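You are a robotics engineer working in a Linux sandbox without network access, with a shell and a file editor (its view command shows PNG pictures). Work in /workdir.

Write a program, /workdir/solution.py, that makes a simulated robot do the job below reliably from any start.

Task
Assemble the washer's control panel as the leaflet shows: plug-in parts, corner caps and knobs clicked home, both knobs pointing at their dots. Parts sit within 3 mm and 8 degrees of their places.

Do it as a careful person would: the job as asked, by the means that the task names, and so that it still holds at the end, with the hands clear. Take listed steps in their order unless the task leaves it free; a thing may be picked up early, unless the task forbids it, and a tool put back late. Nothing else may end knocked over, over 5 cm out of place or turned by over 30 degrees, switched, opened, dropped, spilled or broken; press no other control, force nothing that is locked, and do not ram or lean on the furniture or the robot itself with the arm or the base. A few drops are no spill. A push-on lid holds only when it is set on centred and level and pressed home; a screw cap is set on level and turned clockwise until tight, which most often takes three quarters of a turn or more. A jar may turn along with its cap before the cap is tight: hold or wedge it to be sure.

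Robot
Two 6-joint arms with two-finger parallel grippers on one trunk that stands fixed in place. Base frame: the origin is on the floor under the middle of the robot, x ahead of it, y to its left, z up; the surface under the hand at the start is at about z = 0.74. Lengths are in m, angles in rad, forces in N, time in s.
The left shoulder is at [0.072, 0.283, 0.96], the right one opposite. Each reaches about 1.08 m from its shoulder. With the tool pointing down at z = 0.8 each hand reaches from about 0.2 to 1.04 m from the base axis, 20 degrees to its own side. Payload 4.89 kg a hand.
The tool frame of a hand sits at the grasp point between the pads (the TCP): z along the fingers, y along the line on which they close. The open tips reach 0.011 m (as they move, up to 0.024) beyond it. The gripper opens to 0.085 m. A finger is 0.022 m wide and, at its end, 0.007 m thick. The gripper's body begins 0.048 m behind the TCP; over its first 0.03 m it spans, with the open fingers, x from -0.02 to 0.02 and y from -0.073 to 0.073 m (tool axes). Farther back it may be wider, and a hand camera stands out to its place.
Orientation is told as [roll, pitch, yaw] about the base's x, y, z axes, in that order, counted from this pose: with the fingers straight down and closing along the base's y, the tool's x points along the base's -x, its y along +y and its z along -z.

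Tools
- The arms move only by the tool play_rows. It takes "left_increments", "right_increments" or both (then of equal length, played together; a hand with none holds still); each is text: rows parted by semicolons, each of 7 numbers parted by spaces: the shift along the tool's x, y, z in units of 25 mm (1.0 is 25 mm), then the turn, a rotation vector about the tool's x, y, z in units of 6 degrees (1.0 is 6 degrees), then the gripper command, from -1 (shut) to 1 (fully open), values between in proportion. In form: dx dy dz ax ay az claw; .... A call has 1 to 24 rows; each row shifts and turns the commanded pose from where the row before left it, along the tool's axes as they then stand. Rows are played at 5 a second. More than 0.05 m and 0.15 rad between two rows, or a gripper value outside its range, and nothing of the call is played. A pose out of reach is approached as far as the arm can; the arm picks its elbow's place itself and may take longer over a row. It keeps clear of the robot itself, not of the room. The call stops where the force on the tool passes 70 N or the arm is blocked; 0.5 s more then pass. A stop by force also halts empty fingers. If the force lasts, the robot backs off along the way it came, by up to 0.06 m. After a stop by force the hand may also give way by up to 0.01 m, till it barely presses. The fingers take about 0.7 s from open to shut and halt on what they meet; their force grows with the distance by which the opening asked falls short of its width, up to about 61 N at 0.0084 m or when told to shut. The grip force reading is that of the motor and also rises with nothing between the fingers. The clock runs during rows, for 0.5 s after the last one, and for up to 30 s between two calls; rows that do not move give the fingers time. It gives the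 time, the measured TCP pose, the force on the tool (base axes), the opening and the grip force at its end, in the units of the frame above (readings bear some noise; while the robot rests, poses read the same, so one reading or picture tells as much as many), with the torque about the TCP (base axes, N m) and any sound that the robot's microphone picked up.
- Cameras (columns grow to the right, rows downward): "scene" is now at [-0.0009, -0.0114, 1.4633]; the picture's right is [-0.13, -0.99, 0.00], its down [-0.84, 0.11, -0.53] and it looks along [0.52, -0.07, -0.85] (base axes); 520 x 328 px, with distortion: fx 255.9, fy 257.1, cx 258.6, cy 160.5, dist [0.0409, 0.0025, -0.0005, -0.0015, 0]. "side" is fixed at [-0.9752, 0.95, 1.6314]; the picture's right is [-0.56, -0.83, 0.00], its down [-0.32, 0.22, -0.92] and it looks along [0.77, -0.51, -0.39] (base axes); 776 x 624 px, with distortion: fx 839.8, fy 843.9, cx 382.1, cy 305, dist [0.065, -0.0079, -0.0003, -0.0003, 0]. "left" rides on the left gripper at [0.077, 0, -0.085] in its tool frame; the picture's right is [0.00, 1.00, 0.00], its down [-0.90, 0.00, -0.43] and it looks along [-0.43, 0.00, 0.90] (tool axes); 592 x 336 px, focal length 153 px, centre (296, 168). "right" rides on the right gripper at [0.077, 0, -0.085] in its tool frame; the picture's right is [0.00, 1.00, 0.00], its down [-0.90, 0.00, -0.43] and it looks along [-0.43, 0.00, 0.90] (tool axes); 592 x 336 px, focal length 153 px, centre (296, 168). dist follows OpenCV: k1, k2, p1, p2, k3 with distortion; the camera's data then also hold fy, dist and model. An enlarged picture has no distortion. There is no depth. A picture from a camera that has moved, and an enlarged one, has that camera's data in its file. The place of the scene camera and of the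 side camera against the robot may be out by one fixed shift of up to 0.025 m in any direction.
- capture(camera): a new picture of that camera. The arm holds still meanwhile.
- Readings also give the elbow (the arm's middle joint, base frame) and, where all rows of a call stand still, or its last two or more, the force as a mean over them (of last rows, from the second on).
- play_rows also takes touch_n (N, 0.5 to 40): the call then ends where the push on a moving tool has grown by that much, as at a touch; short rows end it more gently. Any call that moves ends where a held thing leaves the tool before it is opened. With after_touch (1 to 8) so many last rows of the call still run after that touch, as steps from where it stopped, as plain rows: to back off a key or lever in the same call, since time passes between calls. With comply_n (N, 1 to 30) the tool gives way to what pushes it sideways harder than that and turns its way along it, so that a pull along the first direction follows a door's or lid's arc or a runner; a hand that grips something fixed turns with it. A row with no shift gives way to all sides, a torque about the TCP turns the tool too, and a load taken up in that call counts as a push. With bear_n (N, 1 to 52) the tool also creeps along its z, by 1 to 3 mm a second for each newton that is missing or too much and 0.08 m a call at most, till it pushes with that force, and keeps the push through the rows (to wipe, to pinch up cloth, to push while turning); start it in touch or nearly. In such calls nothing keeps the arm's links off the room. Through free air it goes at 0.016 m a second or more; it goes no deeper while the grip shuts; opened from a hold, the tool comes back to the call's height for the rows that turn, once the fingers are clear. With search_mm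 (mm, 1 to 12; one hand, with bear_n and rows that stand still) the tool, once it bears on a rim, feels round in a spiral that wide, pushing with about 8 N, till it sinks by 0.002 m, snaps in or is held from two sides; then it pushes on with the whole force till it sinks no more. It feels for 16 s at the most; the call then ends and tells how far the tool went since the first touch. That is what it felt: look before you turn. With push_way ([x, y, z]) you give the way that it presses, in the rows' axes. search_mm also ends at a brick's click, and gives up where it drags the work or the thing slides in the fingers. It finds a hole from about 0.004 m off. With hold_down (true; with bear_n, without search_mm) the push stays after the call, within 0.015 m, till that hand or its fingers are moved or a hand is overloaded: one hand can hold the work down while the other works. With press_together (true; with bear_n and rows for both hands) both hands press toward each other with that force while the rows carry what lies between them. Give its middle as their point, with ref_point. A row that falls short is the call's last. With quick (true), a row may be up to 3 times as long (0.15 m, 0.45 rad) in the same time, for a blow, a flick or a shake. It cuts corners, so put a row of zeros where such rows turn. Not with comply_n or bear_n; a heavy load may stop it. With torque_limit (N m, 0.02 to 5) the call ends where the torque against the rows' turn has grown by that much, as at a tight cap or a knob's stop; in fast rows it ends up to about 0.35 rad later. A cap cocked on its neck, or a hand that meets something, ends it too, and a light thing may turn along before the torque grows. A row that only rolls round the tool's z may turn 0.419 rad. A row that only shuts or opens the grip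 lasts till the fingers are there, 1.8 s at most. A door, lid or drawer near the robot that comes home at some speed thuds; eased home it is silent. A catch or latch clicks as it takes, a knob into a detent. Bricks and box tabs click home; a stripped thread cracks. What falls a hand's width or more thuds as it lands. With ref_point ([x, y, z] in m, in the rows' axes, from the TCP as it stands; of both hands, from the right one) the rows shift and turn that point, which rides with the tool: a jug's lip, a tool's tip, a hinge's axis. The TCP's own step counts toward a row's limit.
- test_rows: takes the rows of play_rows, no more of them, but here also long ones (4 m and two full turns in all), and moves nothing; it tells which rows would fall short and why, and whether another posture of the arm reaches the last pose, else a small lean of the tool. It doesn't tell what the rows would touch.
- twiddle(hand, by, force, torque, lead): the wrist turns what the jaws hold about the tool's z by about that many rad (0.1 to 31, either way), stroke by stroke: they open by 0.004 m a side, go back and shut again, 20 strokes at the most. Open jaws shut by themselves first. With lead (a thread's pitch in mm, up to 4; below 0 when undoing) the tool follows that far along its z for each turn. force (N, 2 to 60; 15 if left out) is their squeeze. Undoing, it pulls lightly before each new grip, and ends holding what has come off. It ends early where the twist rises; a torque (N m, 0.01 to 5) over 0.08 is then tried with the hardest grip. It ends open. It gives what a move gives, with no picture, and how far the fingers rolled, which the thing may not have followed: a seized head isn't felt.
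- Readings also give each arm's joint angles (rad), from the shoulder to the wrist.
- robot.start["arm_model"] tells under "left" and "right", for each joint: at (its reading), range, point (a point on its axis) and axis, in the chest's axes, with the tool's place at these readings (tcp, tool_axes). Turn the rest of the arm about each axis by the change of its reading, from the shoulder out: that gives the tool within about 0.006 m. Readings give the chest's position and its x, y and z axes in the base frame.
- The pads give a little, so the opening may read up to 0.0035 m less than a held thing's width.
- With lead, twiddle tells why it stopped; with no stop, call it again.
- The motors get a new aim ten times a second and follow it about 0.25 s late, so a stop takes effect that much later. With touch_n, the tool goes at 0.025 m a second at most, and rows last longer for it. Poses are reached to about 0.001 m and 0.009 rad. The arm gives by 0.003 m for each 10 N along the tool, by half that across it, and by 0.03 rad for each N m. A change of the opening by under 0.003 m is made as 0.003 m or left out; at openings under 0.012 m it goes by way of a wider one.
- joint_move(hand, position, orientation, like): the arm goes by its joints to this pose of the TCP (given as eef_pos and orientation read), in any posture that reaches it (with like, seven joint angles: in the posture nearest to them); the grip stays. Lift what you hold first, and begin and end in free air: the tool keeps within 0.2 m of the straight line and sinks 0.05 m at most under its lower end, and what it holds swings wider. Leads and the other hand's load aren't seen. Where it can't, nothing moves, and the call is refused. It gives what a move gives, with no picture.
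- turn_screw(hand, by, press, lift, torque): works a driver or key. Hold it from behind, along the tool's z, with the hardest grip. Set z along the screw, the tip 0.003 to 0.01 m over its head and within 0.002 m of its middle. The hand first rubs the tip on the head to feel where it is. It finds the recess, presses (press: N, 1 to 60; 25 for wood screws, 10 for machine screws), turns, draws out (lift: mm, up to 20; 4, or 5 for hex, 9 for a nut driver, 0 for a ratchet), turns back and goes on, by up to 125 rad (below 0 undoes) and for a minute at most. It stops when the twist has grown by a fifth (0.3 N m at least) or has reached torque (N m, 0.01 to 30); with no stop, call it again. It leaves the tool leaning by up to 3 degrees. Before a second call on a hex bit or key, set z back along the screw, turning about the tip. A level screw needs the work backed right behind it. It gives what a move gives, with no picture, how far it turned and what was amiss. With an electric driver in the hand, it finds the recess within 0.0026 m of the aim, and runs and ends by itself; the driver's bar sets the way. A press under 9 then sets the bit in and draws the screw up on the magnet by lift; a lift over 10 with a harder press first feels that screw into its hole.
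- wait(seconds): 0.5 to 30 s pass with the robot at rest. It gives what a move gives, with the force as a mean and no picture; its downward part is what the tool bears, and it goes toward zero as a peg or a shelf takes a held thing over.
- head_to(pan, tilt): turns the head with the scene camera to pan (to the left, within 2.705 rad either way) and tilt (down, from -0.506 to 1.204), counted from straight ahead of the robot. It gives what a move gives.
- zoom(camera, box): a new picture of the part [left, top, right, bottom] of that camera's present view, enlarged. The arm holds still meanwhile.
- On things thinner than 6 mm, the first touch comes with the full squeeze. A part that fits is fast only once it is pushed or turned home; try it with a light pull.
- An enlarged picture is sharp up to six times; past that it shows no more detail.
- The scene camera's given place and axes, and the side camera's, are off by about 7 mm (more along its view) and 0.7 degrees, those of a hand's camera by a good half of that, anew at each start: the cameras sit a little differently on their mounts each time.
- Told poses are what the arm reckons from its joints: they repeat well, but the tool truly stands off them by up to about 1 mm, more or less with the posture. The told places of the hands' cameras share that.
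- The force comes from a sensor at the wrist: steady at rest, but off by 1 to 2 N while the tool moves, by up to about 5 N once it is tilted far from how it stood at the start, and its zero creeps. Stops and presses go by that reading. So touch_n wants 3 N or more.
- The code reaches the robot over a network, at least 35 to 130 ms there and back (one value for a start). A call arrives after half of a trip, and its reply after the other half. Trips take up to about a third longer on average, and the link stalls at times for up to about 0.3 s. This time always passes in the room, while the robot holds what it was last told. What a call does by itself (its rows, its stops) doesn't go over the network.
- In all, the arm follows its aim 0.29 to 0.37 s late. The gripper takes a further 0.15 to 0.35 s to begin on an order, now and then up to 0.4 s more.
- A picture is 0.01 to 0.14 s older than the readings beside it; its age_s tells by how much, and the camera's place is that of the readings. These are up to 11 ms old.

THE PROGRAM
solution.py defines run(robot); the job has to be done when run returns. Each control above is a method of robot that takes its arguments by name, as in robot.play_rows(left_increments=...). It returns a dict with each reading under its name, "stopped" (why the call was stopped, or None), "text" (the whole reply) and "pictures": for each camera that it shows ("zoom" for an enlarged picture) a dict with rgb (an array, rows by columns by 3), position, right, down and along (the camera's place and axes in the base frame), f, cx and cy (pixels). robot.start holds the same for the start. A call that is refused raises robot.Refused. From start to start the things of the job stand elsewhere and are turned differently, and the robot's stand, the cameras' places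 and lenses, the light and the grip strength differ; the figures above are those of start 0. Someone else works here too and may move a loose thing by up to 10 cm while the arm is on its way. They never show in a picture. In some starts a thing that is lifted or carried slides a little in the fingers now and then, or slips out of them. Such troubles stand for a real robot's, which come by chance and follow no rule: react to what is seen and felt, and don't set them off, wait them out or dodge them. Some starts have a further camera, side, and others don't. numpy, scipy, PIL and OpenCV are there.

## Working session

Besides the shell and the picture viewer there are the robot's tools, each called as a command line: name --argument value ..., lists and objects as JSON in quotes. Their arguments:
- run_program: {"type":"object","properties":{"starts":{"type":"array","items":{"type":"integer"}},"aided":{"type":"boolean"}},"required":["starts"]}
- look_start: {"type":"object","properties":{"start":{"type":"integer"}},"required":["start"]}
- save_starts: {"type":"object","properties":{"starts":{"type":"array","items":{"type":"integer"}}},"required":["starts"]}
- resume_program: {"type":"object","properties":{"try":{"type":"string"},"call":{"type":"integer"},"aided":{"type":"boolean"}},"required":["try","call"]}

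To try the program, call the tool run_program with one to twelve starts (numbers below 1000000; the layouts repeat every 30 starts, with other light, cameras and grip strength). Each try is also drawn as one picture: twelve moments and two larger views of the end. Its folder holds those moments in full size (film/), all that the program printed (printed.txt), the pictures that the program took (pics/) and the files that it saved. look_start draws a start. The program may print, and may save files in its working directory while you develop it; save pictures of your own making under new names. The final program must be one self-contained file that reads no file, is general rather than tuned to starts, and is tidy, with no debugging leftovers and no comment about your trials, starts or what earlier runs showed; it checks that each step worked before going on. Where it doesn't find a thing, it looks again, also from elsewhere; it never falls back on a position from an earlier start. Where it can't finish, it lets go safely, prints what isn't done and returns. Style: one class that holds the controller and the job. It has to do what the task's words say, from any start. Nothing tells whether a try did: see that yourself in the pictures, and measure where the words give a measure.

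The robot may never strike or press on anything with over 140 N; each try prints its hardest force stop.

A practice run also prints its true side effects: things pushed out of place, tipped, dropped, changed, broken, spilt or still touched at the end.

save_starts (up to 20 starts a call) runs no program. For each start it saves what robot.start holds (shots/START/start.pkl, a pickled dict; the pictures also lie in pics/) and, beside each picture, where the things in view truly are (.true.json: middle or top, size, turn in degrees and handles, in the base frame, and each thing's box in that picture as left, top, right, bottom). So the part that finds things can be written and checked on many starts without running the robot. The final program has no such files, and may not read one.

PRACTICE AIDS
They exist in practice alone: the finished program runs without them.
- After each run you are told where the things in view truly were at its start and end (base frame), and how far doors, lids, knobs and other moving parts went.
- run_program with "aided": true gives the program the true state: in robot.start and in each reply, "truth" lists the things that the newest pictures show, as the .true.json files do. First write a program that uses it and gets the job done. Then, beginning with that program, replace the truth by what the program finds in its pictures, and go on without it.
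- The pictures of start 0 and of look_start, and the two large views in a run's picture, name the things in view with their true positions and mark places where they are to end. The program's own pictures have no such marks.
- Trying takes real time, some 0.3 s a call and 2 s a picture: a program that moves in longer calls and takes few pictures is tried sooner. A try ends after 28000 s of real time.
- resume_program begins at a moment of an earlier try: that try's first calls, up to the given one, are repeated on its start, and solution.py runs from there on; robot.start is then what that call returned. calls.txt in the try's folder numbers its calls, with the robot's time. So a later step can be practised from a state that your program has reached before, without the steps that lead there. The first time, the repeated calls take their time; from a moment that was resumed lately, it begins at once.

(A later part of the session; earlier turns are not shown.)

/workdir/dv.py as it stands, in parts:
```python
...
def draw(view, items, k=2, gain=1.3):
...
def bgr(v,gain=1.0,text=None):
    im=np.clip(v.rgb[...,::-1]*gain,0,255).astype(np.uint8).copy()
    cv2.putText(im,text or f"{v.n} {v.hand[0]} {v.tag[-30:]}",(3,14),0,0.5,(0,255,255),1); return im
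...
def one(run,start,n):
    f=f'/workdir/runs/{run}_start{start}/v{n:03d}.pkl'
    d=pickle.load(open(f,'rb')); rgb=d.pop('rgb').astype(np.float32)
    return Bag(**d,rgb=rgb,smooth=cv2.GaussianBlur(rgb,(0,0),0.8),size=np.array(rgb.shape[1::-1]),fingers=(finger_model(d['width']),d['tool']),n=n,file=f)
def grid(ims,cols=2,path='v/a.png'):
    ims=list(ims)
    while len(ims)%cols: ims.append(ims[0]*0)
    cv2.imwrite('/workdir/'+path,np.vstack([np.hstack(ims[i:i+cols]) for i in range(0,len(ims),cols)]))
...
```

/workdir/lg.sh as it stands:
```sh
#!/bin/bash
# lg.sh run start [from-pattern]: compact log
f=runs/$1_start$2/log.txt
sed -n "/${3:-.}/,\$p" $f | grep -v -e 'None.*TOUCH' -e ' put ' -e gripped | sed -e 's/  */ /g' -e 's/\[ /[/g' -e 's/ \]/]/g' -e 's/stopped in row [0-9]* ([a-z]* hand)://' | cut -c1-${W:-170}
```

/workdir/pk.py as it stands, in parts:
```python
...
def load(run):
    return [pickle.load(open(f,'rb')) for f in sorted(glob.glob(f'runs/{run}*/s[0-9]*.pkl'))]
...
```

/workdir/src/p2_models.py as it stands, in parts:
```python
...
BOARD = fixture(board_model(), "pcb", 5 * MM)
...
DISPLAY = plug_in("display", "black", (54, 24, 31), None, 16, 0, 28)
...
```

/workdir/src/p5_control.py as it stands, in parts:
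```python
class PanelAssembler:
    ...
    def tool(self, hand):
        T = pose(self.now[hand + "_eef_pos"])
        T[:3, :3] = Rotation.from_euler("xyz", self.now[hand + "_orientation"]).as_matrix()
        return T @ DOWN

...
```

run_program --starts '[91,92,93,94,95,96,97,98,99,100,101,102]'

```text
start 91: the program ran to its end; ended at 1673 s after 910 calls; force stops 0; side effects: none; picture: runs/029_start91/film.png
truly, at the start (base frame, m): control board middle [0.588, 0.069, 0.768], turned 72.0 degrees; power button middle [0.352, -0.154, 0.756], turned -144.0 degrees; programme button middle [0.455, 0.024, 0.756], turned -33.0 degrees; programme button middle [0.318, -0.099, 0.756], turned 77.0 degrees; programme button middle [0.547, -0.196, 0.756], turned 70.0 degrees; programme button middle [0.567, -0.266, 0.756], turned -178.0 degrees; start button middle [0.373, -0.32, 0.756], turned 146.0 degrees; panel fascia middle [0.37, 0.1, 0.75], turned -90.0 degrees; motor relay middle [0.348, 0.53, 0.748], turned 70.0 degrees; pump relay middle [0.641, 0.439, 0.748], turned -167.0 degrees; valve relay middle [0.609, 0.284, 0.748], turned 156.0 degrees; fuse carrier middle [0.49, 0.511, 0.745], turned -88.0 degrees; display module middle [0.463, 0.374, 0.752], turned 78.0 degrees; round buzzer middle [0.454, 0.284, 0.749], turned 146.0 degrees; corner cap middle [0.555, 0.258, 0.748], turned -40.0 degrees; corner cap middle [0.653, 0.271, 0.748], turned -165.0 degrees
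truly, at the end (base frame, m): control board middle [0.589, 0.068, 0.768], turned 72.0 degrees; power button middle [0.352, -0.154, 0.756], turned -144.0 degrees; programme button middle [0.455, 0.024, 0.756], turned -33.0 degrees; programme button middle [0.318, -0.099, 0.756], turned 77.0 degrees; programme button middle [0.547, -0.196, 0.756], turned 70.0 degrees; programme button middle [0.567, -0.266, 0.756], turned -178.0 degrees; start button middle [0.373, -0.32, 0.756], turned 146.0 degrees; panel fascia middle [0.37, 0.1, 0.75], turned -90.0 degrees; motor relay middle [0.547, 0.016, 0.763], turned -110.0 degrees; pump relay middle [0.586, 0.134, 0.763], turned -108.0 degrees; valve relay middle [0.556, -0.05, 0.763], turned -109.0 degrees; fuse carrier middle [0.618, 0.142, 0.763], turned 72.0 degrees; display module middle [0.562, 0.076, 0.772], turned -109.0 degrees; round buzzer middle [0.633, 0.181, 0.762], turned 128.0 degrees; corner cap middle [0.537, 0.267, 0.748], turned -21.0 degrees; corner cap middle [0.653, 0.271, 0.748], turned -165.0 degrees
display: it has turned in the fingers
display: it slipped out of the fingers
display: it has turned in the fingers
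display: it has turned in the fingers
display: it has turned in the fingers
display: it has turned in the fingers
display: it has turned in the fingers
display: it is no longer where it was
display: it has turned in the fingers
display: it has turned in the fingers
display: it has turned in the fingers
display: it has turned in the fingers
Not done: display, red button, white button, white button, white button, white button, green button, fascia, corner cap, corner cap, corner cap, corner cap, knob, knob

start 92: the program ran to its end; ended at 1429 s after 866 calls; force stops 0; side effects: none; picture: runs/029_start92/film.png
truly, at the start (base frame, m): control board middle [0.477, -0.133, 0.768], turned -77.0 degrees; power button middle [0.261, -0.358, 0.756], turned 114.0 degrees; programme button middle [0.357, -0.376, 0.756], turned -159.0 degrees; programme button middle [0.611, -0.149, 0.756], turned 107.0 degrees; programme button middle [0.544, -0.406, 0.756], turned 113.0 degrees; programme button middle [0.404, -0.337, 0.756], turned -127.0 degrees; start button middle [0.681, -0.388, 0.756], turned -1.0 degrees; panel fascia middle [0.301, -0.111, 0.75], turned -88.0 degrees; motor relay middle [0.627, -0.06, 0.748], turned -32.0 degrees; pump relay middle [0.288, 0.222, 0.748], turned -179.0 degrees; valve relay middle [0.58, 0.095, 0.748], turned 12.0 degrees; fuse carrier middle [0.373, 0.276, 0.745], turned 26.0 degrees; display module middle [0.513, 0.133, 0.752], turned 95.0 degrees; round buzzer middle [0.652, 0.202, 0.749], turned -12.0 degrees; corner cap middle [0.463, 0.111, 0.748], turned -116.0 degrees; corner cap middle [0.337, 0.151, 0.748], turned 89.0 degrees
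truly, at the end (base frame, m): control board middle [0.477, -0.133, 0.768], turned -77.0 degrees; power button middle [0.427, -0.052, 0.774], turned -174.0 degrees; programme button middle [0.452, -0.157, 0.774], turned -28.0 degrees; programme button middle [0.444, -0.122, 0.774], turned 119.0 degrees; programme button middle [0.46, -0.192, 0.774], turned 125.0 degrees; programme button middle [0.435, -0.087, 0.774], turned 36.0 degrees; start button middle [0.468, -0.227, 0.774], turned 41.0 degrees; panel fascia middle [0.477, -0.134, 0.79], turned -77.0 degrees; motor relay middle [0.486, -0.067, 0.763], turned -77.0 degrees; valve relay middle [0.444, -0.016, 0.763], turned -77.0 degrees; fuse carrier middle [0.491, -0.212, 0.763], turned 104.0 degrees; display module middle [0.504, -0.127, 0.768], turned -77.0 degrees; round buzzer middle [0.499, -0.253, 0.762], turned 1.0 degrees; corner cap middle [0.483, 0.008, 0.792], turned -130.0 degrees; corner cap middle [0.471, -0.274, 0.792], turned 73.0 degrees; corner cap middle [0.409, -0.009, 0.792], turned 34.0 degrees
white button: it slipped out of the fingers
white button: it slipped out of the fingers
fascia: it slipped out of the fingers
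The panel is assembled.

start 93: the program ran to its end; ended at 1565 s after 880 calls; force stops 0; side effects: none; picture: runs/029_start93/film.png
truly, at the start (base frame, m): control board middle [0.57, 0.0, 0.768], turned -90.0 degrees; power button middle [0.678, -0.199, 0.756], turned -84.0 degrees; programme button middle [0.435, -0.263, 0.756], turned -154.0 degrees; programme button middle [0.656, -0.077, 0.756], turned -91.0 degrees; programme button middle [0.59, -0.386, 0.756], turned -175.0 degrees; programme button middle [0.412, -0.2, 0.756], turned -74.0 degrees; start button middle [0.536, -0.42, 0.756], turned 147.0 degrees; panel fascia middle [0.424, 0.029, 0.75], turned -97.0 degrees; motor relay middle [0.743, 0.348, 0.748], turned -4.0 degrees; pump relay middle [0.676, -0.036, 0.748], turned -87.0 degrees; valve relay middle [0.574, 0.389, 0.748], turned -129.0 degrees; fuse carrier middle [0.528, 0.321, 0.745], turned -13.0 degrees; display module middle [0.56, 0.248, 0.752], turned 20.0 degrees; round buzzer middle [0.54, 0.178, 0.749], turned 93.0 degrees; corner cap middle [0.651, 0.169, 0.748], turned -117.0 degrees; corner cap middle [0.397, 0.243, 0.748], turned -123.0 degrees
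truly, at the end (base frame, m): control board middle [0.57, 0.0, 0.768], turned -90.0 degrees; power button middle [0.678, -0.199, 0.756], turned -84.0 degrees; programme button middle [0.435, -0.263, 0.756], turned -154.0 degrees; programme button middle [0.656, -0.077, 0.756], turned -91.0 degrees; programme button middle [0.59, -0.386, 0.756], turned -175.0 degrees; programme button middle [0.412, -0.2, 0.756], turned -74.0 degrees; start button middle [0.536, -0.42, 0.756], turned 147.0 degrees; panel fascia middle [0.424, 0.029, 0.75], turned -97.0 degrees; motor relay middle [0.594, 0.062, 0.763], turned 90.0 degrees; pump relay middle [0.594, -0.062, 0.763], turned -88.0 degrees; valve relay middle [0.564, 0.122, 0.763], turned 90.0 degrees; fuse carrier middle [0.57, 0.059, 0.763], turned -106.0 degrees; display module middle [0.598, 0.0, 0.767], turned -90.0 degrees; round buzzer middle [0.564, -0.122, 0.762], turned 152.0 degrees; corner cap middle [0.651, 0.169, 0.748], turned -117.0 degrees; corner cap middle [0.397, 0.243, 0.748], turned -123.0 degrees
blue relay: it slipped out of the fingers
fuse: it slipped out of the fingers
fuse: it was not found
fuse: it was not found
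fuse: it was not found
fuse: it was not found
Not done: fuse, red button, white button, white button, white button, white button, green button, fascia, corner cap, corner cap, corner cap, corner cap, knob, knob

start 94: the program ran to its end; ended at 2199 s after 1287 calls; force stops 0; side effects: none; picture: runs/029_start94/film.png
truly, at the start (base frame, m): control board middle [0.456, -0.079, 0.768], turned -94.0 degrees; power button middle [0.431, -0.355, 0.756], turned 175.0 degrees; programme button middle [0.689, -0.326, 0.756], turned -103.0 degrees; programme button middle [0.642, -0.303, 0.756], turned -19.0 degrees; programme button middle [0.498, -0.27, 0.756], turned -59.0 degrees; programme button middle [0.296, -0.331, 0.756], turned -177.0 degrees; start button middle [0.432, -0.442, 0.756], turned -49.0 degrees; panel fascia middle [0.289, -0.135, 0.75], turned -82.0 degrees; motor relay middle [0.519, 0.187, 0.748], turned -48.0 degrees; pump relay middle [0.578, 0.092, 0.748], turned 120.0 degrees; valve relay middle [0.519, 0.105, 0.748], turned 23.0 degrees; fuse carrier middle [0.603, -0.012, 0.745], turned -82.0 degrees; display module middle [0.665, 0.286, 0.752], turned 23.0 degrees; round buzzer middle [0.266, 0.281, 0.749], turned 134.0 degrees; corner cap middle [0.363, 0.054, 0.748], turned 120.0 degrees; corner cap middle [0.371, 0.184, 0.748], turned 71.0 degrees
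truly, at the end (base frame, m): control board middle [0.447, -0.076, 0.768], turned -88.0 degrees; power button middle [0.414, 0.013, 0.774], turned -152.0 degrees; programme button middle [0.417, -0.059, 0.774], turned -41.0 degrees; programme button middle [0.418, -0.095, 0.774], turned 44.0 degrees; programme button middle [0.419, -0.131, 0.774], turned 0.0 degrees; programme button middle [0.415, -0.023, 0.774], turned -114.0 degrees; start button middle [0.42, -0.167, 0.774], turned 15.0 degrees; panel fascia middle [0.448, -0.076, 0.79], turned -88.0 degrees; motor relay middle [0.468, -0.013, 0.763], turned 93.0 degrees; pump relay middle [0.473, -0.137, 0.763], turned -87.0 degrees; valve relay middle [0.436, 0.045, 0.763], turned 93.0 degrees; fuse carrier middle [0.446, -0.156, 0.763], turned -87.0 degrees; display module middle [0.475, -0.075, 0.767], turned -88.0 degrees; corner cap middle [0.479, 0.061, 0.792], turned 123.0 degrees; corner cap middle [0.403, 0.058, 0.792], turned 103.0 degrees; corner cap middle [0.415, -0.214, 0.792], turned 172.0 degrees
orange relay: it is no longer where it was
buzzer: it slipped out of the fingers
white button: it slipped out of the fingers
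fascia: it slipped out of the fingers
fascia: it does not sit right
fascia: it does not sit right
fascia: it does not sit right
fascia: it does not sit right
fascia: it does not sit right
fascia: it does not sit right
fascia: it does not sit right
knob: it slipped out of the fingers
The panel is assembled.

start 95: the program ran to its end; ended at 1271 s after 808 calls; force stops 0; side effects: none; picture: runs/029_start95/film.png
truly, at the start (base frame, m): control board middle [0.485, 0.028, 0.768], turned -87.0 degrees; power button middle [0.599, -0.306, 0.756], turned 117.0 degrees; programme button middle [0.451, -0.352, 0.756], turned -135.0 degrees; programme button middle [0.53, -0.276, 0.756], turned 72.0 degrees; programme button middle [0.595, -0.124, 0.756], turned -9.0 degrees; programme button middle [0.583, -0.262, 0.756], turned 50.0 degrees; start button middle [0.236, -0.052, 0.756], turned -46.0 degrees; panel fascia middle [0.32, 0.0, 0.75], turned -90.0 degrees; motor relay middle [0.51, 0.482, 0.748], turned 51.0 degrees; pump relay middle [0.485, 0.227, 0.748], turned 67.0 degrees; valve relay middle [0.59, 0.387, 0.748], turned -82.0 degrees; fuse carrier middle [0.617, 0.335, 0.745], turned 110.0 degrees; display module middle [0.422, 0.408, 0.752], turned 89.0 degrees; round buzzer middle [0.652, 0.395, 0.749], turned -160.0 degrees; corner cap middle [0.411, 0.211, 0.748], turned -21.0 degrees; corner cap middle [0.502, 0.296, 0.748], turned 72.0 degrees
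truly, at the end (base frame, m): control board middle [0.485, 0.028, 0.768], turned -87.0 degrees; power button middle [0.451, 0.116, 0.774], turned 150.0 degrees; programme button middle [0.453, 0.08, 0.774], turned -72.0 degrees; programme button middle [0.456, 0.009, 0.774], turned 135.0 degrees; programme button middle [0.455, 0.044, 0.774], turned 44.0 degrees; programme button middle [0.458, -0.028, 0.774], turned 53.0 degrees; start button middle [0.46, -0.064, 0.774], turned -73.0 degrees; panel fascia middle [0.486, 0.029, 0.79], turned -87.0 degrees; motor relay middle [0.506, 0.091, 0.763], turned 93.0 degrees; pump relay middle [0.512, -0.033, 0.763], turned -87.0 degrees; valve relay middle [0.473, 0.149, 0.763], turned 93.0 degrees; fuse carrier middle [0.485, -0.052, 0.763], turned 92.0 degrees; display module middle [0.513, 0.029, 0.768], turned -87.0 degrees; round buzzer middle [0.485, -0.094, 0.762], turned -157.0 degrees; corner cap middle [0.517, 0.166, 0.792], turned -17.0 degrees; corner cap middle [0.53, -0.106, 0.792], turned 46.0 degrees
white button: it is no longer where it was
fascia: it slipped out of the fingers
The panel is assembled.

start 96: the program ran to its end; ended at 1363 s after 860 calls; force stops 0; side effects: none; picture: runs/029_start96/film.png
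truly, at the start (base frame, m): control board middle [0.576, -0.103, 0.768], turned -89.0 degrees; power button middle [0.68, -0.131, 0.756], turned -58.0 degrees; programme button middle [0.685, -0.253, 0.756], turned 155.0 degrees; programme button middle [0.627, -0.364, 0.756], turned -77.0 degrees; programme button middle [0.549, -0.299, 0.756], turned -15.0 degrees; programme button middle [0.42, -0.331, 0.756], turned -93.0 degrees; start button middle [0.677, -0.21, 0.756], turned 22.0 degrees; panel fascia middle [0.445, -0.09, 0.75], turned -89.0 degrees; motor relay middle [0.692, 0.036, 0.748], turned 169.0 degrees; pump relay middle [0.563, 0.232, 0.748], turned -151.0 degrees; valve relay middle [0.622, 0.127, 0.748], turned 50.0 degrees; fuse carrier middle [0.709, 0.27, 0.745], turned -87.0 degrees; display module middle [0.439, 0.25, 0.752], turned 83.0 degrees; round buzzer middle [0.731, 0.193, 0.749], turned 54.0 degrees; corner cap middle [0.458, 0.09, 0.748], turned -114.0 degrees; corner cap middle [0.623, 0.196, 0.748], turned -128.0 degrees
truly, at the end (base frame, m): control board middle [0.576, -0.103, 0.768], turned -90.0 degrees; power button middle [0.546, -0.013, 0.774], turned -29.0 degrees; programme button middle [0.546, -0.157, 0.774], turned 155.0 degrees; programme button middle [0.547, -0.049, 0.774], turned -18.0 degrees; programme button middle [0.547, -0.085, 0.774], turned 44.0 degrees; programme button middle [0.546, -0.121, 0.774], turned -34.0 degrees; start button middle [0.546, -0.193, 0.774], turned 52.0 degrees; panel fascia middle [0.577, -0.103, 0.79], turned -90.0 degrees; motor relay middle [0.6, -0.041, 0.763], turned -90.0 degrees; pump relay middle [0.6, -0.165, 0.763], turned 89.0 degrees; valve relay middle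 [0.571, 0.019, 0.763], turned 89.0 degrees; fuse carrier middle [0.572, -0.183, 0.763], turned -90.0 degrees; display module middle [0.604, -0.103, 0.767], turned 90.0 degrees; round buzzer middle [0.57, -0.225, 0.762], turned 52.0 degrees; corner cap middle [0.538, -0.239, 0.792], turned -143.0 degrees; corner cap middle [0.614, -0.239, 0.792], turned -159.0 degrees
buzzer: it slipped out of the fingers
fuse: it slipped out of the fingers
corner cap: it slipped out of the fingers
The panel is assembled.

start 97: the program ran to its end; ended at 1301 s after 850 calls; force stops 0; side effects: none; picture: runs/029_start97/film.png
truly, at the start (base frame, m): control board middle [0.549, 0.009, 0.768], turned -80.0 degrees; power button middle [0.663, -0.036, 0.756], turned -57.0 degrees; programme button middle [0.427, -0.344, 0.756], turned -126.0 degrees; programme button middle [0.571, -0.205, 0.756], turned 87.0 degrees; programme button middle [0.486, -0.414, 0.756], turned 30.0 degrees; programme button middle [0.37, -0.291, 0.756], turned -150.0 degrees; start button middle [0.595, -0.521, 0.756], turned -125.0 degrees; panel fascia middle [0.339, -0.095, 0.75], turned -93.0 degrees; motor relay middle [0.3, 0.115, 0.748], turned 63.0 degrees; pump relay middle [0.347, 0.095, 0.748], turned 174.0 degrees; valve relay middle [0.669, 0.273, 0.748], turned 78.0 degrees; fuse carrier middle [0.434, 0.326, 0.745], turned -177.0 degrees; display module middle [0.559, 0.304, 0.752], turned 1.0 degrees; round buzzer middle [0.332, 0.26, 0.749], turned 32.0 degrees; corner cap middle [0.521, 0.211, 0.748], turned -76.0 degrees; corner cap middle [0.443, 0.277, 0.748], turned -168.0 degrees
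truly, at the end (base frame, m): control board middle [0.55, 0.008, 0.768], turned -80.0 degrees; power button middle [0.504, 0.091, 0.774], turned -47.0 degrees; programme button middle [0.518, 0.02, 0.774], turned -56.0 degrees; programme button middle [0.524, -0.015, 0.774], turned 157.0 degrees; programme button middle [0.531, -0.05, 0.774], turned 76.0 degrees; programme button middle [0.51, 0.056, 0.774], turned -80.0 degrees; start button middle [0.537, -0.086, 0.774], turned -55.0 degrees; panel fascia middle [0.55, 0.008, 0.79], turned -80.0 degrees; pump relay middle [0.585, -0.048, 0.763], turned -79.0 degrees; valve relay middle [0.522, 0.127, 0.763], turned -79.0 degrees; fuse carrier middle [0.561, -0.071, 0.763], turned 101.0 degrees; display module middle [0.578, 0.013, 0.767], turned 100.0 degrees; corner cap middle [0.612, -0.119, 0.792], turned -96.0 degrees; corner cap middle [0.488, 0.135, 0.792], turned -126.0 degrees; corner cap middle [0.537, -0.132, 0.792], turned 100.0 degrees; corner cap middle [0.563, 0.149, 0.792], turned -132.0 degrees
display: it slipped out of the fingers
white button: it slipped out of the fingers
The panel is assembled.

start 98: the program ran to its end; ended at 2427 s after 1483 calls; force stops 0; side effects: none; picture: runs/029_start98/film.png
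truly, at the start (base frame, m): control board middle [0.542, -0.112, 0.768], turned -87.0 degrees; power button middle [0.376, -0.383, 0.756], turned -169.0 degrees; programme button middle [0.653, -0.228, 0.756], turned -110.0 degrees; programme button middle [0.566, -0.479, 0.756], turned 177.0 degrees; programme button middle [0.641, -0.181, 0.756], turned 81.0 degrees; programme button middle [0.612, -0.3, 0.756], turned -44.0 degrees; start button middle [0.63, -0.467, 0.756], turned 15.0 degrees; panel fascia middle [0.377, -0.118, 0.75], turned 97.0 degrees; motor relay middle [0.616, 0.117, 0.748], turned -35.0 degrees; pump relay middle [0.625, 0.17, 0.748], turned 34.0 degrees; valve relay middle [0.395, 0.154, 0.748], turned 149.0 degrees; fuse carrier middle [0.653, -0.065, 0.745], turned -42.0 degrees; display module middle [0.426, 0.217, 0.752], turned -78.0 degrees; round buzzer middle [0.655, -0.131, 0.749], turned -12.0 degrees; corner cap middle [0.439, 0.102, 0.748], turned 43.0 degrees; corner cap middle [0.552, 0.129, 0.748], turned -158.0 degrees
truly, at the end (base frame, m): control board middle [0.541, -0.117, 0.768], turned -90.0 degrees; power button middle [0.511, -0.028, 0.774], turned -110.0 degrees; programme button middle [0.511, -0.135, 0.774], turned -51.0 degrees; programme button middle [0.511, -0.1, 0.774], turned -94.0 degrees; programme button middle [0.511, -0.171, 0.774], turned 79.0 degrees; programme button middle [0.511, -0.064, 0.774], turned 45.0 degrees; start button middle [0.511, -0.207, 0.774], turned 79.0 degrees; panel fascia middle [0.542, -0.118, 0.79], turned -90.0 degrees; motor relay middle [0.565, -0.055, 0.763], turned -90.0 degrees; pump relay middle [0.565, -0.179, 0.763], turned 90.0 degrees; valve relay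 middle [0.535, 0.005, 0.763], turned -90.0 degrees; fuse carrier middle [0.537, -0.197, 0.763], turned -90.0 degrees; display module middle [0.569, -0.117, 0.768], turned -90.0 degrees; round buzzer middle [0.535, -0.239, 0.762], turned -12.0 degrees; corner cap middle [0.579, -0.253, 0.792], turned 43.0 degrees; corner cap middle [0.579, 0.019, 0.792], turned -136.0 degrees
orange relay: it slipped out of the fingers
green button: it slipped out of the fingers
fascia: it slipped out of the fingers
fascia: it does not sit right
fascia: it does not sit right
fascia: it does not sit right
fascia: it does not sit right
fascia: it does not sit right
fascia: it does not sit right
fascia: it does not sit right
fascia: it does not sit right
fascia: it does not sit right
fascia: it does not sit right
fascia: it does not sit right
fascia: it does not sit right
corner cap: it slipped out of the fingers
The panel is assembled.

start 99: the program ran to its end; ended at 1354 s after 912 calls; force stops 0; side effects: none; picture: runs/029_start99/film.png
truly, at the start (base frame, m): control board middle [0.563, -0.029, 0.768], turned -81.0 degrees; power button middle [0.335, -0.205, 0.756], turned -26.0 degrees; programme button middle [0.533, -0.304, 0.756], turned 126.0 degrees; programme button middle [0.625, -0.271, 0.756], turned -86.0 degrees; programme button middle [0.679, -0.387, 0.756], turned -15.0 degrees; programme button middle [0.298, -0.247, 0.756], turned -76.0 degrees; start button middle [0.384, -0.335, 0.756], turned 127.0 degrees; panel fascia middle [0.346, 0.005, 0.75], turned -91.0 degrees; motor relay middle [0.484, 0.266, 0.748], turned -94.0 degrees; pump relay middle [0.555, 0.178, 0.748], turned 174.0 degrees; valve relay middle [0.353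, 0.204, 0.748], turned -49.0 degrees; fuse carrier middle [0.792, 0.314, 0.745], turned -7.0 degrees; display module middle [0.669, 0.288, 0.752], turned 127.0 degrees; round buzzer middle [0.342, 0.313, 0.749], turned -70.0 degrees; corner cap middle [0.6, 0.206, 0.748], turned 14.0 degrees; corner cap middle [0.552, 0.295, 0.748], turned -77.0 degrees
truly, at the end (base frame, m): control board middle [0.564, -0.03, 0.768], turned -81.0 degrees; power button middle [0.521, 0.054, 0.774], turned -18.0 degrees; programme button middle [0.538, -0.052, 0.774], turned -143.0 degrees; programme button middle [0.527, 0.019, 0.774], turned -18.0 degrees; programme button middle [0.542, -0.088, 0.774], turned -7.0 degrees; programme button middle [0.532, -0.017, 0.774], turned -8.0 degrees; start button middle [0.548, -0.123, 0.774], turned 165.0 degrees; panel fascia middle [0.564, -0.031, 0.79], turned -81.0 degrees; motor relay middle [0.579, 0.035, 0.763], turned -81.0 degrees; pump relay middle [0.597, -0.088, 0.763], turned 98.0 degrees; fuse carrier middle [0.572, -0.11, 0.763], turned -81.0 degrees; display module middle [0.592, -0.026, 0.767], turned 98.0 degrees; corner cap middle [0.547, -0.17, 0.792], turned -36.0 degrees; corner cap middle [0.622, -0.159, 0.792], turned -98.0 degrees; corner cap middle [0.582, 0.11, 0.792], turned -89.0 degrees; corner cap middle [0.506, 0.099, 0.792], turned -58.0 degrees
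blue relay: it slipped out of the fingers
white button: it slipped out of the fingers
fascia: it slipped out of the fingers
knob: it slipped out of the fingers
The panel is assembled.

start 100: the program ran to its end; ended at 1311 s after 855 calls; force stops 0; side effects: none; picture: runs/029_start100/film.png
truly, at the start (base frame, m): control board middle [0.446, -0.062, 0.768], turned -90.0 degrees; power button middle [0.574, -0.25, 0.756], turned 90.0 degrees; programme button middle [0.475, -0.322, 0.756], turned -17.0 degrees; programme button middle [0.57, -0.376, 0.756], turned -97.0 degrees; programme button middle [0.488, -0.507, 0.756], turned -26.0 degrees; programme button middle [0.402, -0.48, 0.756], turned -10.0 degrees; start button middle [0.557, -0.313, 0.756], turned -25.0 degrees; panel fascia middle [0.294, -0.054, 0.75], turned -87.0 degrees; motor relay middle [0.35, 0.221, 0.748], turned 145.0 degrees; pump relay middle [0.568, -0.059, 0.748], turned -110.0 degrees; valve relay middle [0.544, 0.221, 0.748], turned 82.0 degrees; fuse carrier middle [0.574, 0.0, 0.745], turned 60.0 degrees; display module middle [0.397, 0.336, 0.752], turned 129.0 degrees; round buzzer middle [0.591, 0.112, 0.749], turned 93.0 degrees; corner cap middle [0.431, 0.191, 0.748], turned 56.0 degrees; corner cap middle [0.355, 0.264, 0.748], turned 115.0 degrees
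truly, at the end (base frame, m): control board middle [0.446, -0.062, 0.768], turned -90.0 degrees; power button middle [0.417, 0.027, 0.774], turned 120.0 degrees; programme button middle [0.416, -0.008, 0.774], turned 50.0 degrees; programme button middle [0.417, -0.044, 0.774], turned -38.0 degrees; programme button middle [0.416, -0.116, 0.774], turned 5.0 degrees; programme button middle [0.417, -0.08, 0.774], turned 79.0 degrees; start button middle [0.417, -0.152, 0.774], turned 5.0 degrees; panel fascia middle [0.446, -0.063, 0.79], turned -90.0 degrees; pump relay middle [0.47, -0.124, 0.763], turned 90.0 degrees; valve relay middle [0.44, 0.06, 0.763], turned -90.0 degrees; fuse carrier middle [0.442, -0.143, 0.763], turned -90.0 degrees; display module middle [0.474, -0.062, 0.767], turned -90.0 degrees; round buzzer middle [0.44, -0.184, 0.762], turned 15.0 degrees; corner cap middle [0.484, -0.198, 0.792], turned 26.0 degrees; corner cap middle [0.408, -0.198, 0.792], turned 54.0 degrees; corner cap middle [0.484, 0.074, 0.792], turned -140.0 degrees
orange relay: it slipped out of the fingers
buzzer: it slipped out of the fingers
white button: it is no longer where it was
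knob: it slipped out of the fingers
The panel is assembled.

start 101: the program ran to its end; ended at 1419 s after 878 calls; force stops 0; side effects: none; picture: runs/029_start101/film.png
truly, at the start (base frame, m): control board middle [0.67, -0.1, 0.768], turned -90.0 degrees; power button middle [0.79, -0.149, 0.756], turned -24.0 degrees; programme button middle [0.625, -0.421, 0.756], turned -168.0 degrees; programme button middle [0.681, -0.293, 0.756], turned -4.0 degrees; programme button middle [0.721, -0.399, 0.756], turned 109.0 degrees; programme button middle [0.735, -0.45, 0.756], turned -53.0 degrees; start button middle [0.581, -0.36, 0.756], turned 153.0 degrees; panel fascia middle [0.505, -0.076, 0.75], turned -97.0 degrees; motor relay middle [0.718, 0.208, 0.748], turned -39.0 degrees; pump relay middle [0.786, 0.236, 0.748], turned 114.0 degrees; valve relay middle [0.574, 0.324, 0.748], turned 30.0 degrees; fuse carrier middle [0.669, 0.291, 0.745], turned -74.0 degrees; display module middle [0.653, 0.372, 0.752], turned -55.0 degrees; round buzzer middle [0.794, 0.005, 0.749], turned 119.0 degrees; corner cap middle [0.724, 0.121, 0.748], turned -75.0 degrees; corner cap middle [0.631, 0.118, 0.748], turned 117.0 degrees
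truly, at the end (base frame, m): control board middle [0.67, -0.1, 0.768], turned -90.0 degrees; power button middle [0.64, -0.01, 0.774], turned 6.0 degrees; programme button middle [0.64, -0.046, 0.774], turned -107.0 degrees; programme button middle [0.64, -0.154, 0.774], turned -163.0 degrees; programme button middle [0.64, -0.082, 0.774], turned 169.0 degrees; programme button middle [0.64, -0.118, 0.774], turned 35.0 degrees; start button middle [0.64, -0.19, 0.774], turned -177.0 degrees; panel fascia middle [0.67, -0.099, 0.79], turned -90.0 degrees; motor relay middle [0.694, -0.038, 0.763], turned -90.0 degrees; pump relay middle [0.694, -0.162, 0.763], turned 90.0 degrees; valve relay middle [0.664, 0.022, 0.763], turned 90.0 degrees; fuse carrier middle [0.666, -0.18, 0.763], turned -90.0 degrees; display module middle [0.698, -0.1, 0.768], turned -90.0 degrees; round buzzer middle [0.664, -0.222, 0.762], turned 149.0 degrees; corner cap middle [0.708, -0.236, 0.792], turned -105.0 degrees; corner cap middle [0.632, 0.036, 0.792], turned 117.0 degrees
orange relay: it slipped out of the fingers
white button: it slipped out of the fingers
white button: it slipped out of the fingers
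fascia: it slipped out of the fingers
knob: it slipped out of the fingers
The panel is assembled.

start 102: the program ran to its end; ended at 2072 s after 1148 calls; force stops 0; side effects: none; picture: runs/029_start102/film.png
truly, at the start (base frame, m): control board middle [0.547, -0.064, 0.768], turned -95.0 degrees; power button middle [0.413, -0.272, 0.756], turned 15.0 degrees; programme button middle [0.607, -0.357, 0.756], turned 15.0 degrees; programme button middle [0.665, -0.313, 0.756], turned -140.0 degrees; programme button middle [0.361, -0.267, 0.756], turned -91.0 degrees; programme button middle [0.406, -0.229, 0.756], turned 23.0 degrees; start button middle [0.41, -0.449, 0.756], turned 47.0 degrees; panel fascia middle [0.4, -0.025, 0.75], turned -85.0 degrees; motor relay middle [0.524, 0.231, 0.748], turned -32.0 degrees; pump relay middle [0.396, 0.177, 0.748], turned 92.0 degrees; valve relay middle [0.558, 0.177, 0.748], turned 18.0 degrees; fuse carrier middle [0.5, 0.159, 0.745], turned 168.0 degrees; display module middle [0.688, 0.089, 0.752], turned -93.0 degrees; round buzzer middle [0.643, -0.035, 0.749], turned 141.0 degrees; corner cap middle [0.443, 0.168, 0.748], turned 71.0 degrees; corner cap middle [0.42, 0.231, 0.748], turned -83.0 degrees
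truly, at the end (base frame, m): control board middle [0.547, -0.064, 0.768], turned -95.0 degrees; power button middle [0.524, 0.028, 0.774], turned 71.0 degrees; programme button middle [0.519, -0.043, 0.774], turned 70.0 degrees; programme button middle [0.521, -0.007, 0.774], turned -84.0 degrees; programme button middle [0.516, -0.079, 0.774], turned -51.0 degrees; programme button middle [0.512, -0.115, 0.774], turned 18.0 degrees; start button middle [0.509, -0.151, 0.774], turned 102.0 degrees; panel fascia middle [0.547, -0.064, 0.79], turned -95.0 degrees; motor relay middle [0.576, -0.004, 0.763], turned -95.0 degrees; pump relay middle [0.565, -0.127, 0.763], turned -95.0 degrees; valve relay middle [0.551, 0.058, 0.763], turned 85.0 degrees; fuse carrier middle [0.536, -0.143, 0.763], turned 85.0 degrees; display module middle [0.575, -0.066, 0.768], turned -94.0 degrees; round buzzer middle [0.531, -0.185, 0.762], turned 167.0 degrees; corner cap middle [0.596, 0.069, 0.792], turned 67.0 degrees; corner cap middle [0.52, 0.075, 0.792], turned -117.0 degrees
orange relay: it slipped out of the fingers
fuse: it slipped out of the fingers
corner cap: it slipped out of the fingers
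corner cap: it slipped out of the fingers
corner cap: it slipped out of the fingers
corner cap: it was not found
corner cap: it was not found
corner cap: it was not found
corner cap: it was not found
Not done: corner cap, knob, knob
```

```bash
cd /workdir; ./lg.sh 029 91 "PLAN display" | cut -c1-200 | head -60
```

```text
 523.3 c323 PLAN display tipping left [448.1 376.8 752.] [74.4 60.6 60.6] -> [503.2 333.6 740.] [-0. 0. 108.3] score 15.7 w 54.0 +9.0
 530.2 c326 pick 115 0.38 347 [0.6 0. -1.3] [0. 0. 0.] 0.0629
 535.1 c329 down [-0. -0.5 0.2] [0.2 -0.1 -0.1]
 549.4 c337 examine display 117 [(0.79, [0.0, 0.0, 1.0]), (0.36, [0.0, 0.0, -1.0]), (0.3, [0.9, 0.3, 0.0]), (0.24, [-0.9, -0.3, 0.0])]
 549.4 c337 mark 117 0.79 0.477
 549.4 c337 PLAN display plumb left [503.2 333.2 740.] [0. 0. 108.6] -> [561.7 77.4 752.3] [0. 0. 71.7] score 13.5 w 24.0 +9.0
 555.1 c339 pick 118 0.91 735 [0.1 -0.2 0.] [0. 0. -0.] 0.0329
 558.8 c341 down [-0. -0.4 -0.4] [0.1 0. 0.2]
 560.4 c343 load 119 [0.81, 0.81, 0.81] 790 [0.5 0.2 0.] [-0. 0.2 -0.3]
 564.5 c346 load 120 [0.29, 0.29, 0.12] 789 [-0. -0.1 0.] [0.2 -0.3 -0.1]
 564.5 c347 board 121 0.77 937 [0.8 -0.5 0.] [0. 0. 0.]
 566.1 c349 load 122 [0.21, 0.21, 0.12] 649 [0. 0.1 -0.2] [-0.1 -0.1 -0.]
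 566.1 c349 TROUBLE display it has turned in the fingers
 568.2 c350 DROP display [536.5 187.5 820.] [0.1 0.1 85.7] on board [95.8 87.1 80.] [0.2 0. 14.]
 569.2 c351 TROUBLE display it slipped out of the fingers
 585.5 c363 newcomer -0.01
 600.9 c371 newcomer -0.2
 610.1 c375 examine display 132 [(0.53, [0.9, 0.5, 0.0]), (0.49, [-0.9, -0.5, 0.0]), (0.34, [-0.5, 0.9, 0.0]), (0.31, [0.9, 0.5, 0.0])]
 617.4 c377 mark 133 0.15 0.006
 624.3 c380 mark 134 0.87 0.469
 624.3 c380 PLAN display plumb left [564.9 311.7 752.] [80.8 -47.1 -47.1] -> [566.9 343.9 752.] [69. -69.7 -69.7] score 16.0 w 54.0 +9.0
 626.7 c382 pick 135 0.91 600 [-0.3 0. -0.] [-0. 0.1 0.] 0.0633
 631.4 c385 down [-0.5 -0.1 -0.4] [-0. 0.2 -0.1]
 642.5 c393 examine display 137 [(0.49, [1.0, 0.0, 0.0]), (0.44, [-1.0, -0.0, 0.0]), (0.32, [-0.0, -1.0, 0.0]), (0.32, [1.0, -0.0, 0.0])]
 649.7 c395 mark 138 0.2 0.008
 655.3 c397 mark 139 0.84 0.451
 655.3 c397 PLAN display tipping left [566.2 344.1 752.] [69.4 -69.1 -69.1] -> [550.7 344.1 740.] [0. 0. -89.8] score 16.1 w 54.0 +9.0
 657.8 c399 pick 140 0.98 778 [-0.1 0. -0.7] [0. 0.1 0.] 0.0636
 662.5 c402 down [0.7 -0.4 -0.5] [-0.2 0.2 0.]
 677.1 c410 examine display 142 [(0.81, [0.0, 0.0, 1.0]), (0.36, [-0.0, 1.0, 0.0]), (0.31, [-1.0, -0.0, 0.0]), (0.29, [0.0, -1.0, 0.0])]
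 677.1 c410 mark 142 0.81 0.477
 677.1 c410 PLAN display plumb left [550.6 344.3 740.] [0. 0. 90.5] -> [562.1 77.6 752.3] [-0. -0. -108.3] score 13.4 w 24.0 +9.0
 683.4 c412 pick 143 0.92 735 [-0.2 0. 0.] [0. 0. 0.1] 0.0329
 687.1 c414 down [0.3 0.8 0.2] [0.2 -0.1 -0.1]
 688.6 c416 load 144 [0.87, 0.87, 0.86] 789 [0.3 0.1 0.] [0. -0. 0.2]
 696.1 c419 load 145 [0.31, 0.31, 0.11] 789 [0. 0. -0.2] [0.1 -0.2 -0.1]
 696.1 c420 board 146 0.75 950 [0.5 -0.3 0.] [0. 0. -0.]
 697.7 c422 load 147 [0.22, 0.22, 0.11] 647 [-0. -0.1 -0.3] [0.1 -0.2 0.1]
 697.7 c422 TROUBLE display it has turned in the fingers
 723.9 c437 newcomer -0.01
 739.3 c445 newcomer -0.2
 759.8 c453 inspect display 156 3 0.82 [549.8 345.1 739.8] [-0.2 0.1 -89.4] [552. 349. 752.]
 759.8 c453 PLAN display odd left [549.8 345.1 739.8] [-0.2 0.1 -89.4] -> [549.9 345.1 740.] [-0. 0. -89.4] score 33.6 w 54.0 +9.0
 777.1 c455 pick 159 0.96 782 [-0.2 -0.1 0.] [-0. 0. -0.] 0.0633
 781.8 c458 down [-0.6 0.3 0.8] [-0. -0. 0.2]
 792.4 c466 examine display 161 [(0.81, [0.0, 0.0, 1.0]), (0.35, [-0.0, 1.0, 0.0]), (0.29, [-1.0, -0.0, 0.0]), (0.29, [1.0, 0.0, 0.0])]
 792.4 c466 mark 161 0.81 0.477
 792.4 c466 PLAN display plumb left [549.2 344.2 740.] [0. 0. 90.6] -> [562. 77.4 752.3] [-0. -0. -108.3] score 13.4 w 24.0 +9.0
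 798.6 c468 pick 162 0.92 731 [-0.2 0.1 0.] [0. 0. 0.] 0.0329
 803.4 c471 down [0.5 0.1 0.2] [0. 0.2 -0.1]
 805.0 c473 load 163 [0.86, 0.86, 0.86] 792 [0.2 0.1 0.] [-0. 0.1 -0.2]
 812.6 c476 load 164 [0.29, 0.3, 0.11] 791 [0. -0. -0.2] [0.1 -0.2 0.]
 812.6 c477 board 165 0.74 930 [0.4 0. 0.] [0. 0. 0.]
 814.2 c479 load 166 [0.22, 0.22, 0.13] 644 [-0. 0.1 -0.2] [-0.1 -0.2 0.]
 814.2 c479 TROUBLE display it has turned in the fingers
 839.8 c494 newcomer -0.01
 855.2 c502 newcomer -0.2
 875.8 c510 inspect display 175 3 0.57 [548.6 344.5 739.9] [-0.1 -0.1 -89.5] [551. 349. 752.]
 875.8 c510 PLAN display odd left [548.6 344.5 739.9] [-0.1 -0.1 -89.5] -> [548.6 344.6 740.] [-0. -0. -89.5] score 33.6 w 54.0 +9.0
 891.6 c512 pick 178 0.96 788 [-0.1 0.3 0.] [0. -0. 0.] 0.0633
```

```bash
cd /workdir && for s in 94 98; do echo == $s; ./lg.sh 029 $s "PLAN fascia" | grep -E "seen|DROP|fascia|tamp" | cut -c1-170 | head -32; done
```

```text
== 94
1135.9 c660 PLAN fascia plumb right [288.7 -133.4 740.] [0. 0. -81.3] -> [458.5 -77.4 780.] [-0. -0. -93.3] score 11.4 w 12.0 +9.0
1151.3 c668 DROP fascia [337.3 -77.5 820.5] [-0.2 0.1 -93.4] on board [7.1 -121.1 80.5] [-0.2 -0.1 -0.1]
1152.9 c669 TROUBLE fascia it slipped out of the fingers
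1163.9 c677 fascia 0.76 [0.34083859 -0.07368414 0.74]
1166.7 c679 fascia 0.67 [0.33994684 -0.07429009 0.74]
1181.0 c685 inspect fascia 245 3 0.54 [339. -75. 749.3] [2.5 2.6 -93.6] [340. -74. 750.]
1181.0 c685 PLAN fascia plumb right [339. -75. 749.3] [2.5 2.6 -93.6] -> [457.4 -75.5 780.] [-0. -0. -93.3] score 12.1 w 12.0 +9.0
1227.3 c716 seen 256 3 [1.5 2.9 0.] [0. 0. 0.2] 0.42 [0.5 -0. -0.4] [0. 0.4 0.]
1227.3 c716 TROUBLE fascia it does not sit right
1262.2 c734 fascia 0.84 [0.45764699 -0.07593591 0.78]
1264.9 c736 fascia 0.83 [0.45741135 -0.07646843 0.78]
1278.9 c742 inspect fascia 268 3 0.59 [456.2 -77.6 781.3] [-0. 0.7 -93.3] [457. -76. 790.]
1278.9 c742 PLAN fascia plumb right [456.2 -77.6 781.3] [-0. 0.7 -93.3] -> [456.3 -75.5 780.] [-0. -0. -93.5] score 12.3 w 12.0 +9.0
1325.4 c775 seen 279 3 [-0.2 -1.2 0.] [0. 0. 0.3] 0.4 [0.6 1. -1.5] [0.3 0.1 -0.2]
1325.4 c775 TROUBLE fascia it does not sit right
1360.5 c795 fascia 0.82 [0.45691158 -0.07444047 0.78]
1363.2 c797 fascia 0.83 [0.45666965 -0.07466623 0.78]
1377.4 c803 inspect fascia 291 3 0.55 [457.6 -76.1 778.9] [1. -0.4 -93.1] [457. -75. 790.]
1377.4 c803 PLAN fascia plumb right [457.6 -76.1 778.9] [1. -0.4 -93.1] -> [455.9 -75.6 780.] [-0. -0. -93.4] score 10.9 w 12.0 +9.0
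1421.6 c830 seen 300 3 [1. 2.8 0.] [0. 0. 0.4] 0.42 [0.3 -0.1 -0.1] [-0.1 0.5 0.1]
1421.6 c830 TROUBLE fascia it does not sit right
1460.4 c851 fascia 0.83 [0.45757822 -0.07440448 0.78]
1463.2 c853 fascia 0.84 [0.45747756 -0.07490903 0.78]
1478.0 c859 inspect fascia 312 3 0.61 [458.1 -76.3 779.9] [0.6 -0.2 -92.9] [457. -75. 790.]
1478.0 c859 PLAN fascia plumb right [458.1 -76.3 779.9] [0.6 -0.2 -92.9] -> [456.3 -74.7 780.] [-0. -0. -93.3] score 12.1 w 12.0 +9.0
1521.5 c885 seen 321 3 [0.6 2.2 0.] [0. 0. 0.5] 0.39 [0.6 -0.5 1.] [-1.6 0.2 0.1]
1521.5 c885 TROUBLE fascia it does not sit right
1557.7 c904 fascia 0.82 [0.45660174 -0.07442198 0.78]
1560.2 c906 fascia 0.82 [0.45690564 -0.074744 0.78]
1574.1 c912 inspect fascia 333 3 0.57 [455.3 -75.9 781.8] [-0. 0.7 -92.7] [457. -75. 790.]
1584.5 c915 tamp False -0.0002167807552994061 [0.3, 0.8, 1.4]
1595.2 c922 seen 336 3 [0.9 -1.3 0.] [0. 0. 0.4] 0.42 [0.2 0.9 -1.5] [0.3 0.1 -0.1]
== 98
 958.1 c606 PLAN fascia plumb right [376.6 -120.7 740.] [0. 0. 96.1] -> [539.3 -113.4 780.] [0. 0. -87.9] score 11.4 w 12.0 +9.0
 971.4 c614 DROP fascia [376.3 -118.6 821.6] [0.3 0.4 95.] on board [-0.9 -163.1 81.6] [1.000e-01 -7.000e-01 -1.772e+02]
 972.5 c615 TROUBLE fascia it slipped out of the fingers
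 982.8 c623 fascia 0.93 [0.37875926 -0.1221521 0.74]
 985.4 c625 fascia 0.94 [0.37858272 -0.1211548 0.74]
 985.4 c625 PLAN fascia plumb right [378.6 -121.2 740.] [0. 0. 100.6] -> [541.4 -115.3 780.] [0. 0. -87.8] score 11.5 w 12.0 +9.0
1032.3 c655 seen 226 3 [-2.7 2. 0.] [0. 0. 0.] 0.41 [-0.4 0. -0.9] [0.4 -0.2 -0.]
1032.3 c655 TROUBLE fascia it does not sit right
1068.4 c676 fascia 0.84 [0.54217664 -0.11464493 0.78]
1070.8 c678 fascia 0.83 [0.54254305 -0.11395248 0.78]
1084.0 c684 inspect fascia 238 3 0.57 [543.3 -112.9 779.3] [0.1 -0.8 -87.9] [543. -114. 790.]
1084.0 c684 PLAN fascia plumb right [543.3 -112.9 779.3] [0.1 -0.8 -87.9] -> [542.3 -115.3 780.] [0. 0. -88.] score 11.3 w 12.0 +9.0
1125.0 c710 seen 247 3 [-1.5 1.7 0.] [0. 0. -0.3] 0.41 [-0.4 -0.1 -0.1] [-0.1 -0.7 -0.1]
1125.0 c710 TROUBLE fascia it does not sit right
1158.0 c728 fascia 0.84 [0.54293607 -0.11515345 0.78]
1160.3 c730 fascia 0.83 [0.5429145 -0.11455906 0.78]
1174.0 c736 inspect fascia 259 3 0.53 [543.5 -112.9 779.7] [0.5 -0.7 -88.4] [543. -115. 790.]
1174.0 c736 PLAN fascia plumb right [543.5 -112.9 779.7] [0.5 -0.7 -88.4] -> [543. -115.1 780.] [0. 0. -88.4] score 12.0 w 12.0 +9.0
1220.3 c769 seen 271 3 [-1.2 1.5 0.] [0. 0. 0.1] 0.43 [-0.4 0. -1.] [0.5 -0.2 -0.]
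1220.3 c769 TROUBLE fascia it does not sit right
1252.6 c787 fascia 0.84 [0.54293579 -0.11564725 0.78]
1255.0 c789 fascia 0.84 [0.54328607 -0.11502103 0.78]
1268.2 c795 inspect fascia 283 3 0.59 [544. -113.7 779.3] [0.2 -0.9 -88.4] [543. -115. 790.]
1268.2 c795 PLAN fascia plumb right [544. -113.7 779.3] [0.2 -0.9 -88.4] -> [543.3 -115.4 780.] [0. 0. -88.6] score 11.3 w 12.0 +9.0
1301.8 c817 seen 291 3 [-0.7 1.9 0.] [0. 0. 0.] 0.41 [-0.4 0. -0.9] [0.4 -0.1 -0.]
1301.8 c817 TROUBLE fascia it does not sit right
1334.3 c835 fascia 0.82 [0.54300387 -0.11654482 0.78]
1336.7 c837 fascia 0.8 [0.54312743 -0.11591895 0.78]
1349.9 c843 inspect fascia 303 3 0.57 [543.5 -114.6 780.] [0.3 -0.6 -88.6] [543. -116. 790.]
1359.8 c846 tamp False -0.00091678075529944 [-0.4, -0.3, 2.5]
1370.3 c853 seen 306 3 [-0.6 2.1 0.] [0. 0. 0.] 0.42 [-0.4 0.1 -1.] [0.4 -0.2 -0.]
1370.3 c853 TROUBLE fascia it does not sit right
```

```bash
cd /workdir && cat > t20.py <<'E'
from dv import *
ims=[]
for n in (119,120,122):
    v=one('029',91,n)
    T=v.tool@v.load[1]
    ims+= [bgr(v,1.8),draw(v,[(DISPLAY.model,T,[(BOARD.model,v.board)])],1,1.8)]
grid(ims,2)
E
python3 t20.py; grep -h mount runs/029_start*/log.txt | cut -c1-200
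```

```text
  26.9 c15 right board [446.2 -62.1 740. ] [ -0.   -0.  -90.3] mount [ 1.3 -0.8 -8.2] [ 0.1 -0.2  0.4]
  64.4 c30 left board [446.1 -62.3 740. ] [ -0.   -0.  -90.5] mount [2.7 1.4 3.1] [-0.2 -0.2  0. ]
  29.3 c15 right board [ 670.2 -100.1  740. ] [  0.    0.  -89.7] mount [-2.8 -0.8  1.9] [-0.1  0.2 -0.4]
  67.5 c30 left board [ 669.7 -100.1  740. ] [  0.    0.  -89.7] mount [-1.6  2.3  5. ] [ 0.3  0.3 -0.4]
  28.4 c15 right board [546.6 -63.7 740. ] [ -0.   -0.  -94.6] mount [-1.2 -0.8 -2.2] [-0.3  0.4 -0.1]
  66.6 c30 left board [546.7 -63.5 740. ] [ -0.   -0.  -94.7] mount [ 0.7 -1.3 -2.1] [-0.2  0.1  0.2]
  25.2 c15 right board [587.8  68.9 740. ] [ 0.   0.  71.7] mount [-3.   0.8  6.2] [ 0.1 -0.3  0. ]
  60.9 c29 left board [588.4  69.3 740. ] [ 0.   0.  71.7] mount [-0.7 -0.7 -1.4] [-0.4  0.  -0.5]
  29.9 c15 right board [ 477.  -133.2  740. ] [  0.   0. -77.] mount [-0.8 -0.3 -2.8] [ 0.1 -0.3 -0.2]
  67.9 c29 left board [ 476.4 -132.2  740. ] [  0.    0.  -76.4] mount [-0.2 -1.9  4.8] [ 0.3  0.4 -0.6]
  25.8 c15 right board [570.2  -0.  740. ] [ -0.   -0.  -90.2] mount [0.1 1.2 4.9] [-0.2 -0.4  0.1]
  61.8 c29 left board [ 5.705e+02 -2.000e-01  7.400e+02] [ -0.   -0.  -90.5] mount [ 1.3 -0.7 -3.6] [-0.4 -0.  -0.1]
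  27.8 c15 right board [455.7 -77.7 740. ] [ -0.   -0.  -93.3] mount [ 1.6 -1.8  6.9] [ 0.1  0.4 -1.1]
  65.7 c29 left board [456.2 -79.2 740. ] [ -0.   -0.  -94.3] mount [ 0.7 -2.6  3.3] [-0.1 -0.3  0.1]
  26.4 c15 right board [484.5  28.5 740. ] [  0.    0.  -86.6] mount [-2.9 -0.2 -7.8] [ 0.2  0.1 -0.4]
  64.8 c30 left board [485.2  28.4 740. ] [  0.    0.  -86.6] mount [-3.6 -2.5 -9.8] [-0.4  0.4 -0.7]
  28.1 c15 right board [ 575.5 -103.6  740. ] [  0.    0.  -89.1] mount [-2.4 -1.1 -3.5] [-0.  -0.2  0.5]
  66.5 c31 left board [ 576.1 -102.2  740. ] [  0.    0.  -88.6] mount [ 2.2 -2.2 -4.8] [-0.  -0.1 -0.4]
  27.9 c15 right board [548.9   8.1 740. ] [  0.    0.  -79.9] mount [ 2.1  1.  -0.7] [-0.1 -0.   0.4]
  63.8 c29 left board [549.6   8.4 740. ] [  0.    0.  -80.5] mount [ 0.5 -1.5 -6.3] [ 0.  -1.2  1.1]
  29.3 c15 right board [ 541.2 -113.4  740. ] [  0.    0.  -88.1] mount [ 3.3 -1.3  7.1] [ 0.2 -0.8  0.9]
  67.0 c30 left board [ 541.2 -113.6  740. ] [  0.    0.  -87.9] mount [ 0.7  2.7 -2.4] [ 0.3 -0.2  0.5]
  26.8 c15 right board [562.5 -29.4 740. ] [  0.    0.  -81.8] mount [-1.7 -2.1  1.3] [-0.3 -0.   0.7]
  62.9 c29 left board [562.9 -29.7 740. ] [  0.    0.  -81.9] mount [ 2.3 -1.7 -3.6] [ 0.3 -0.1  0.7]
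```

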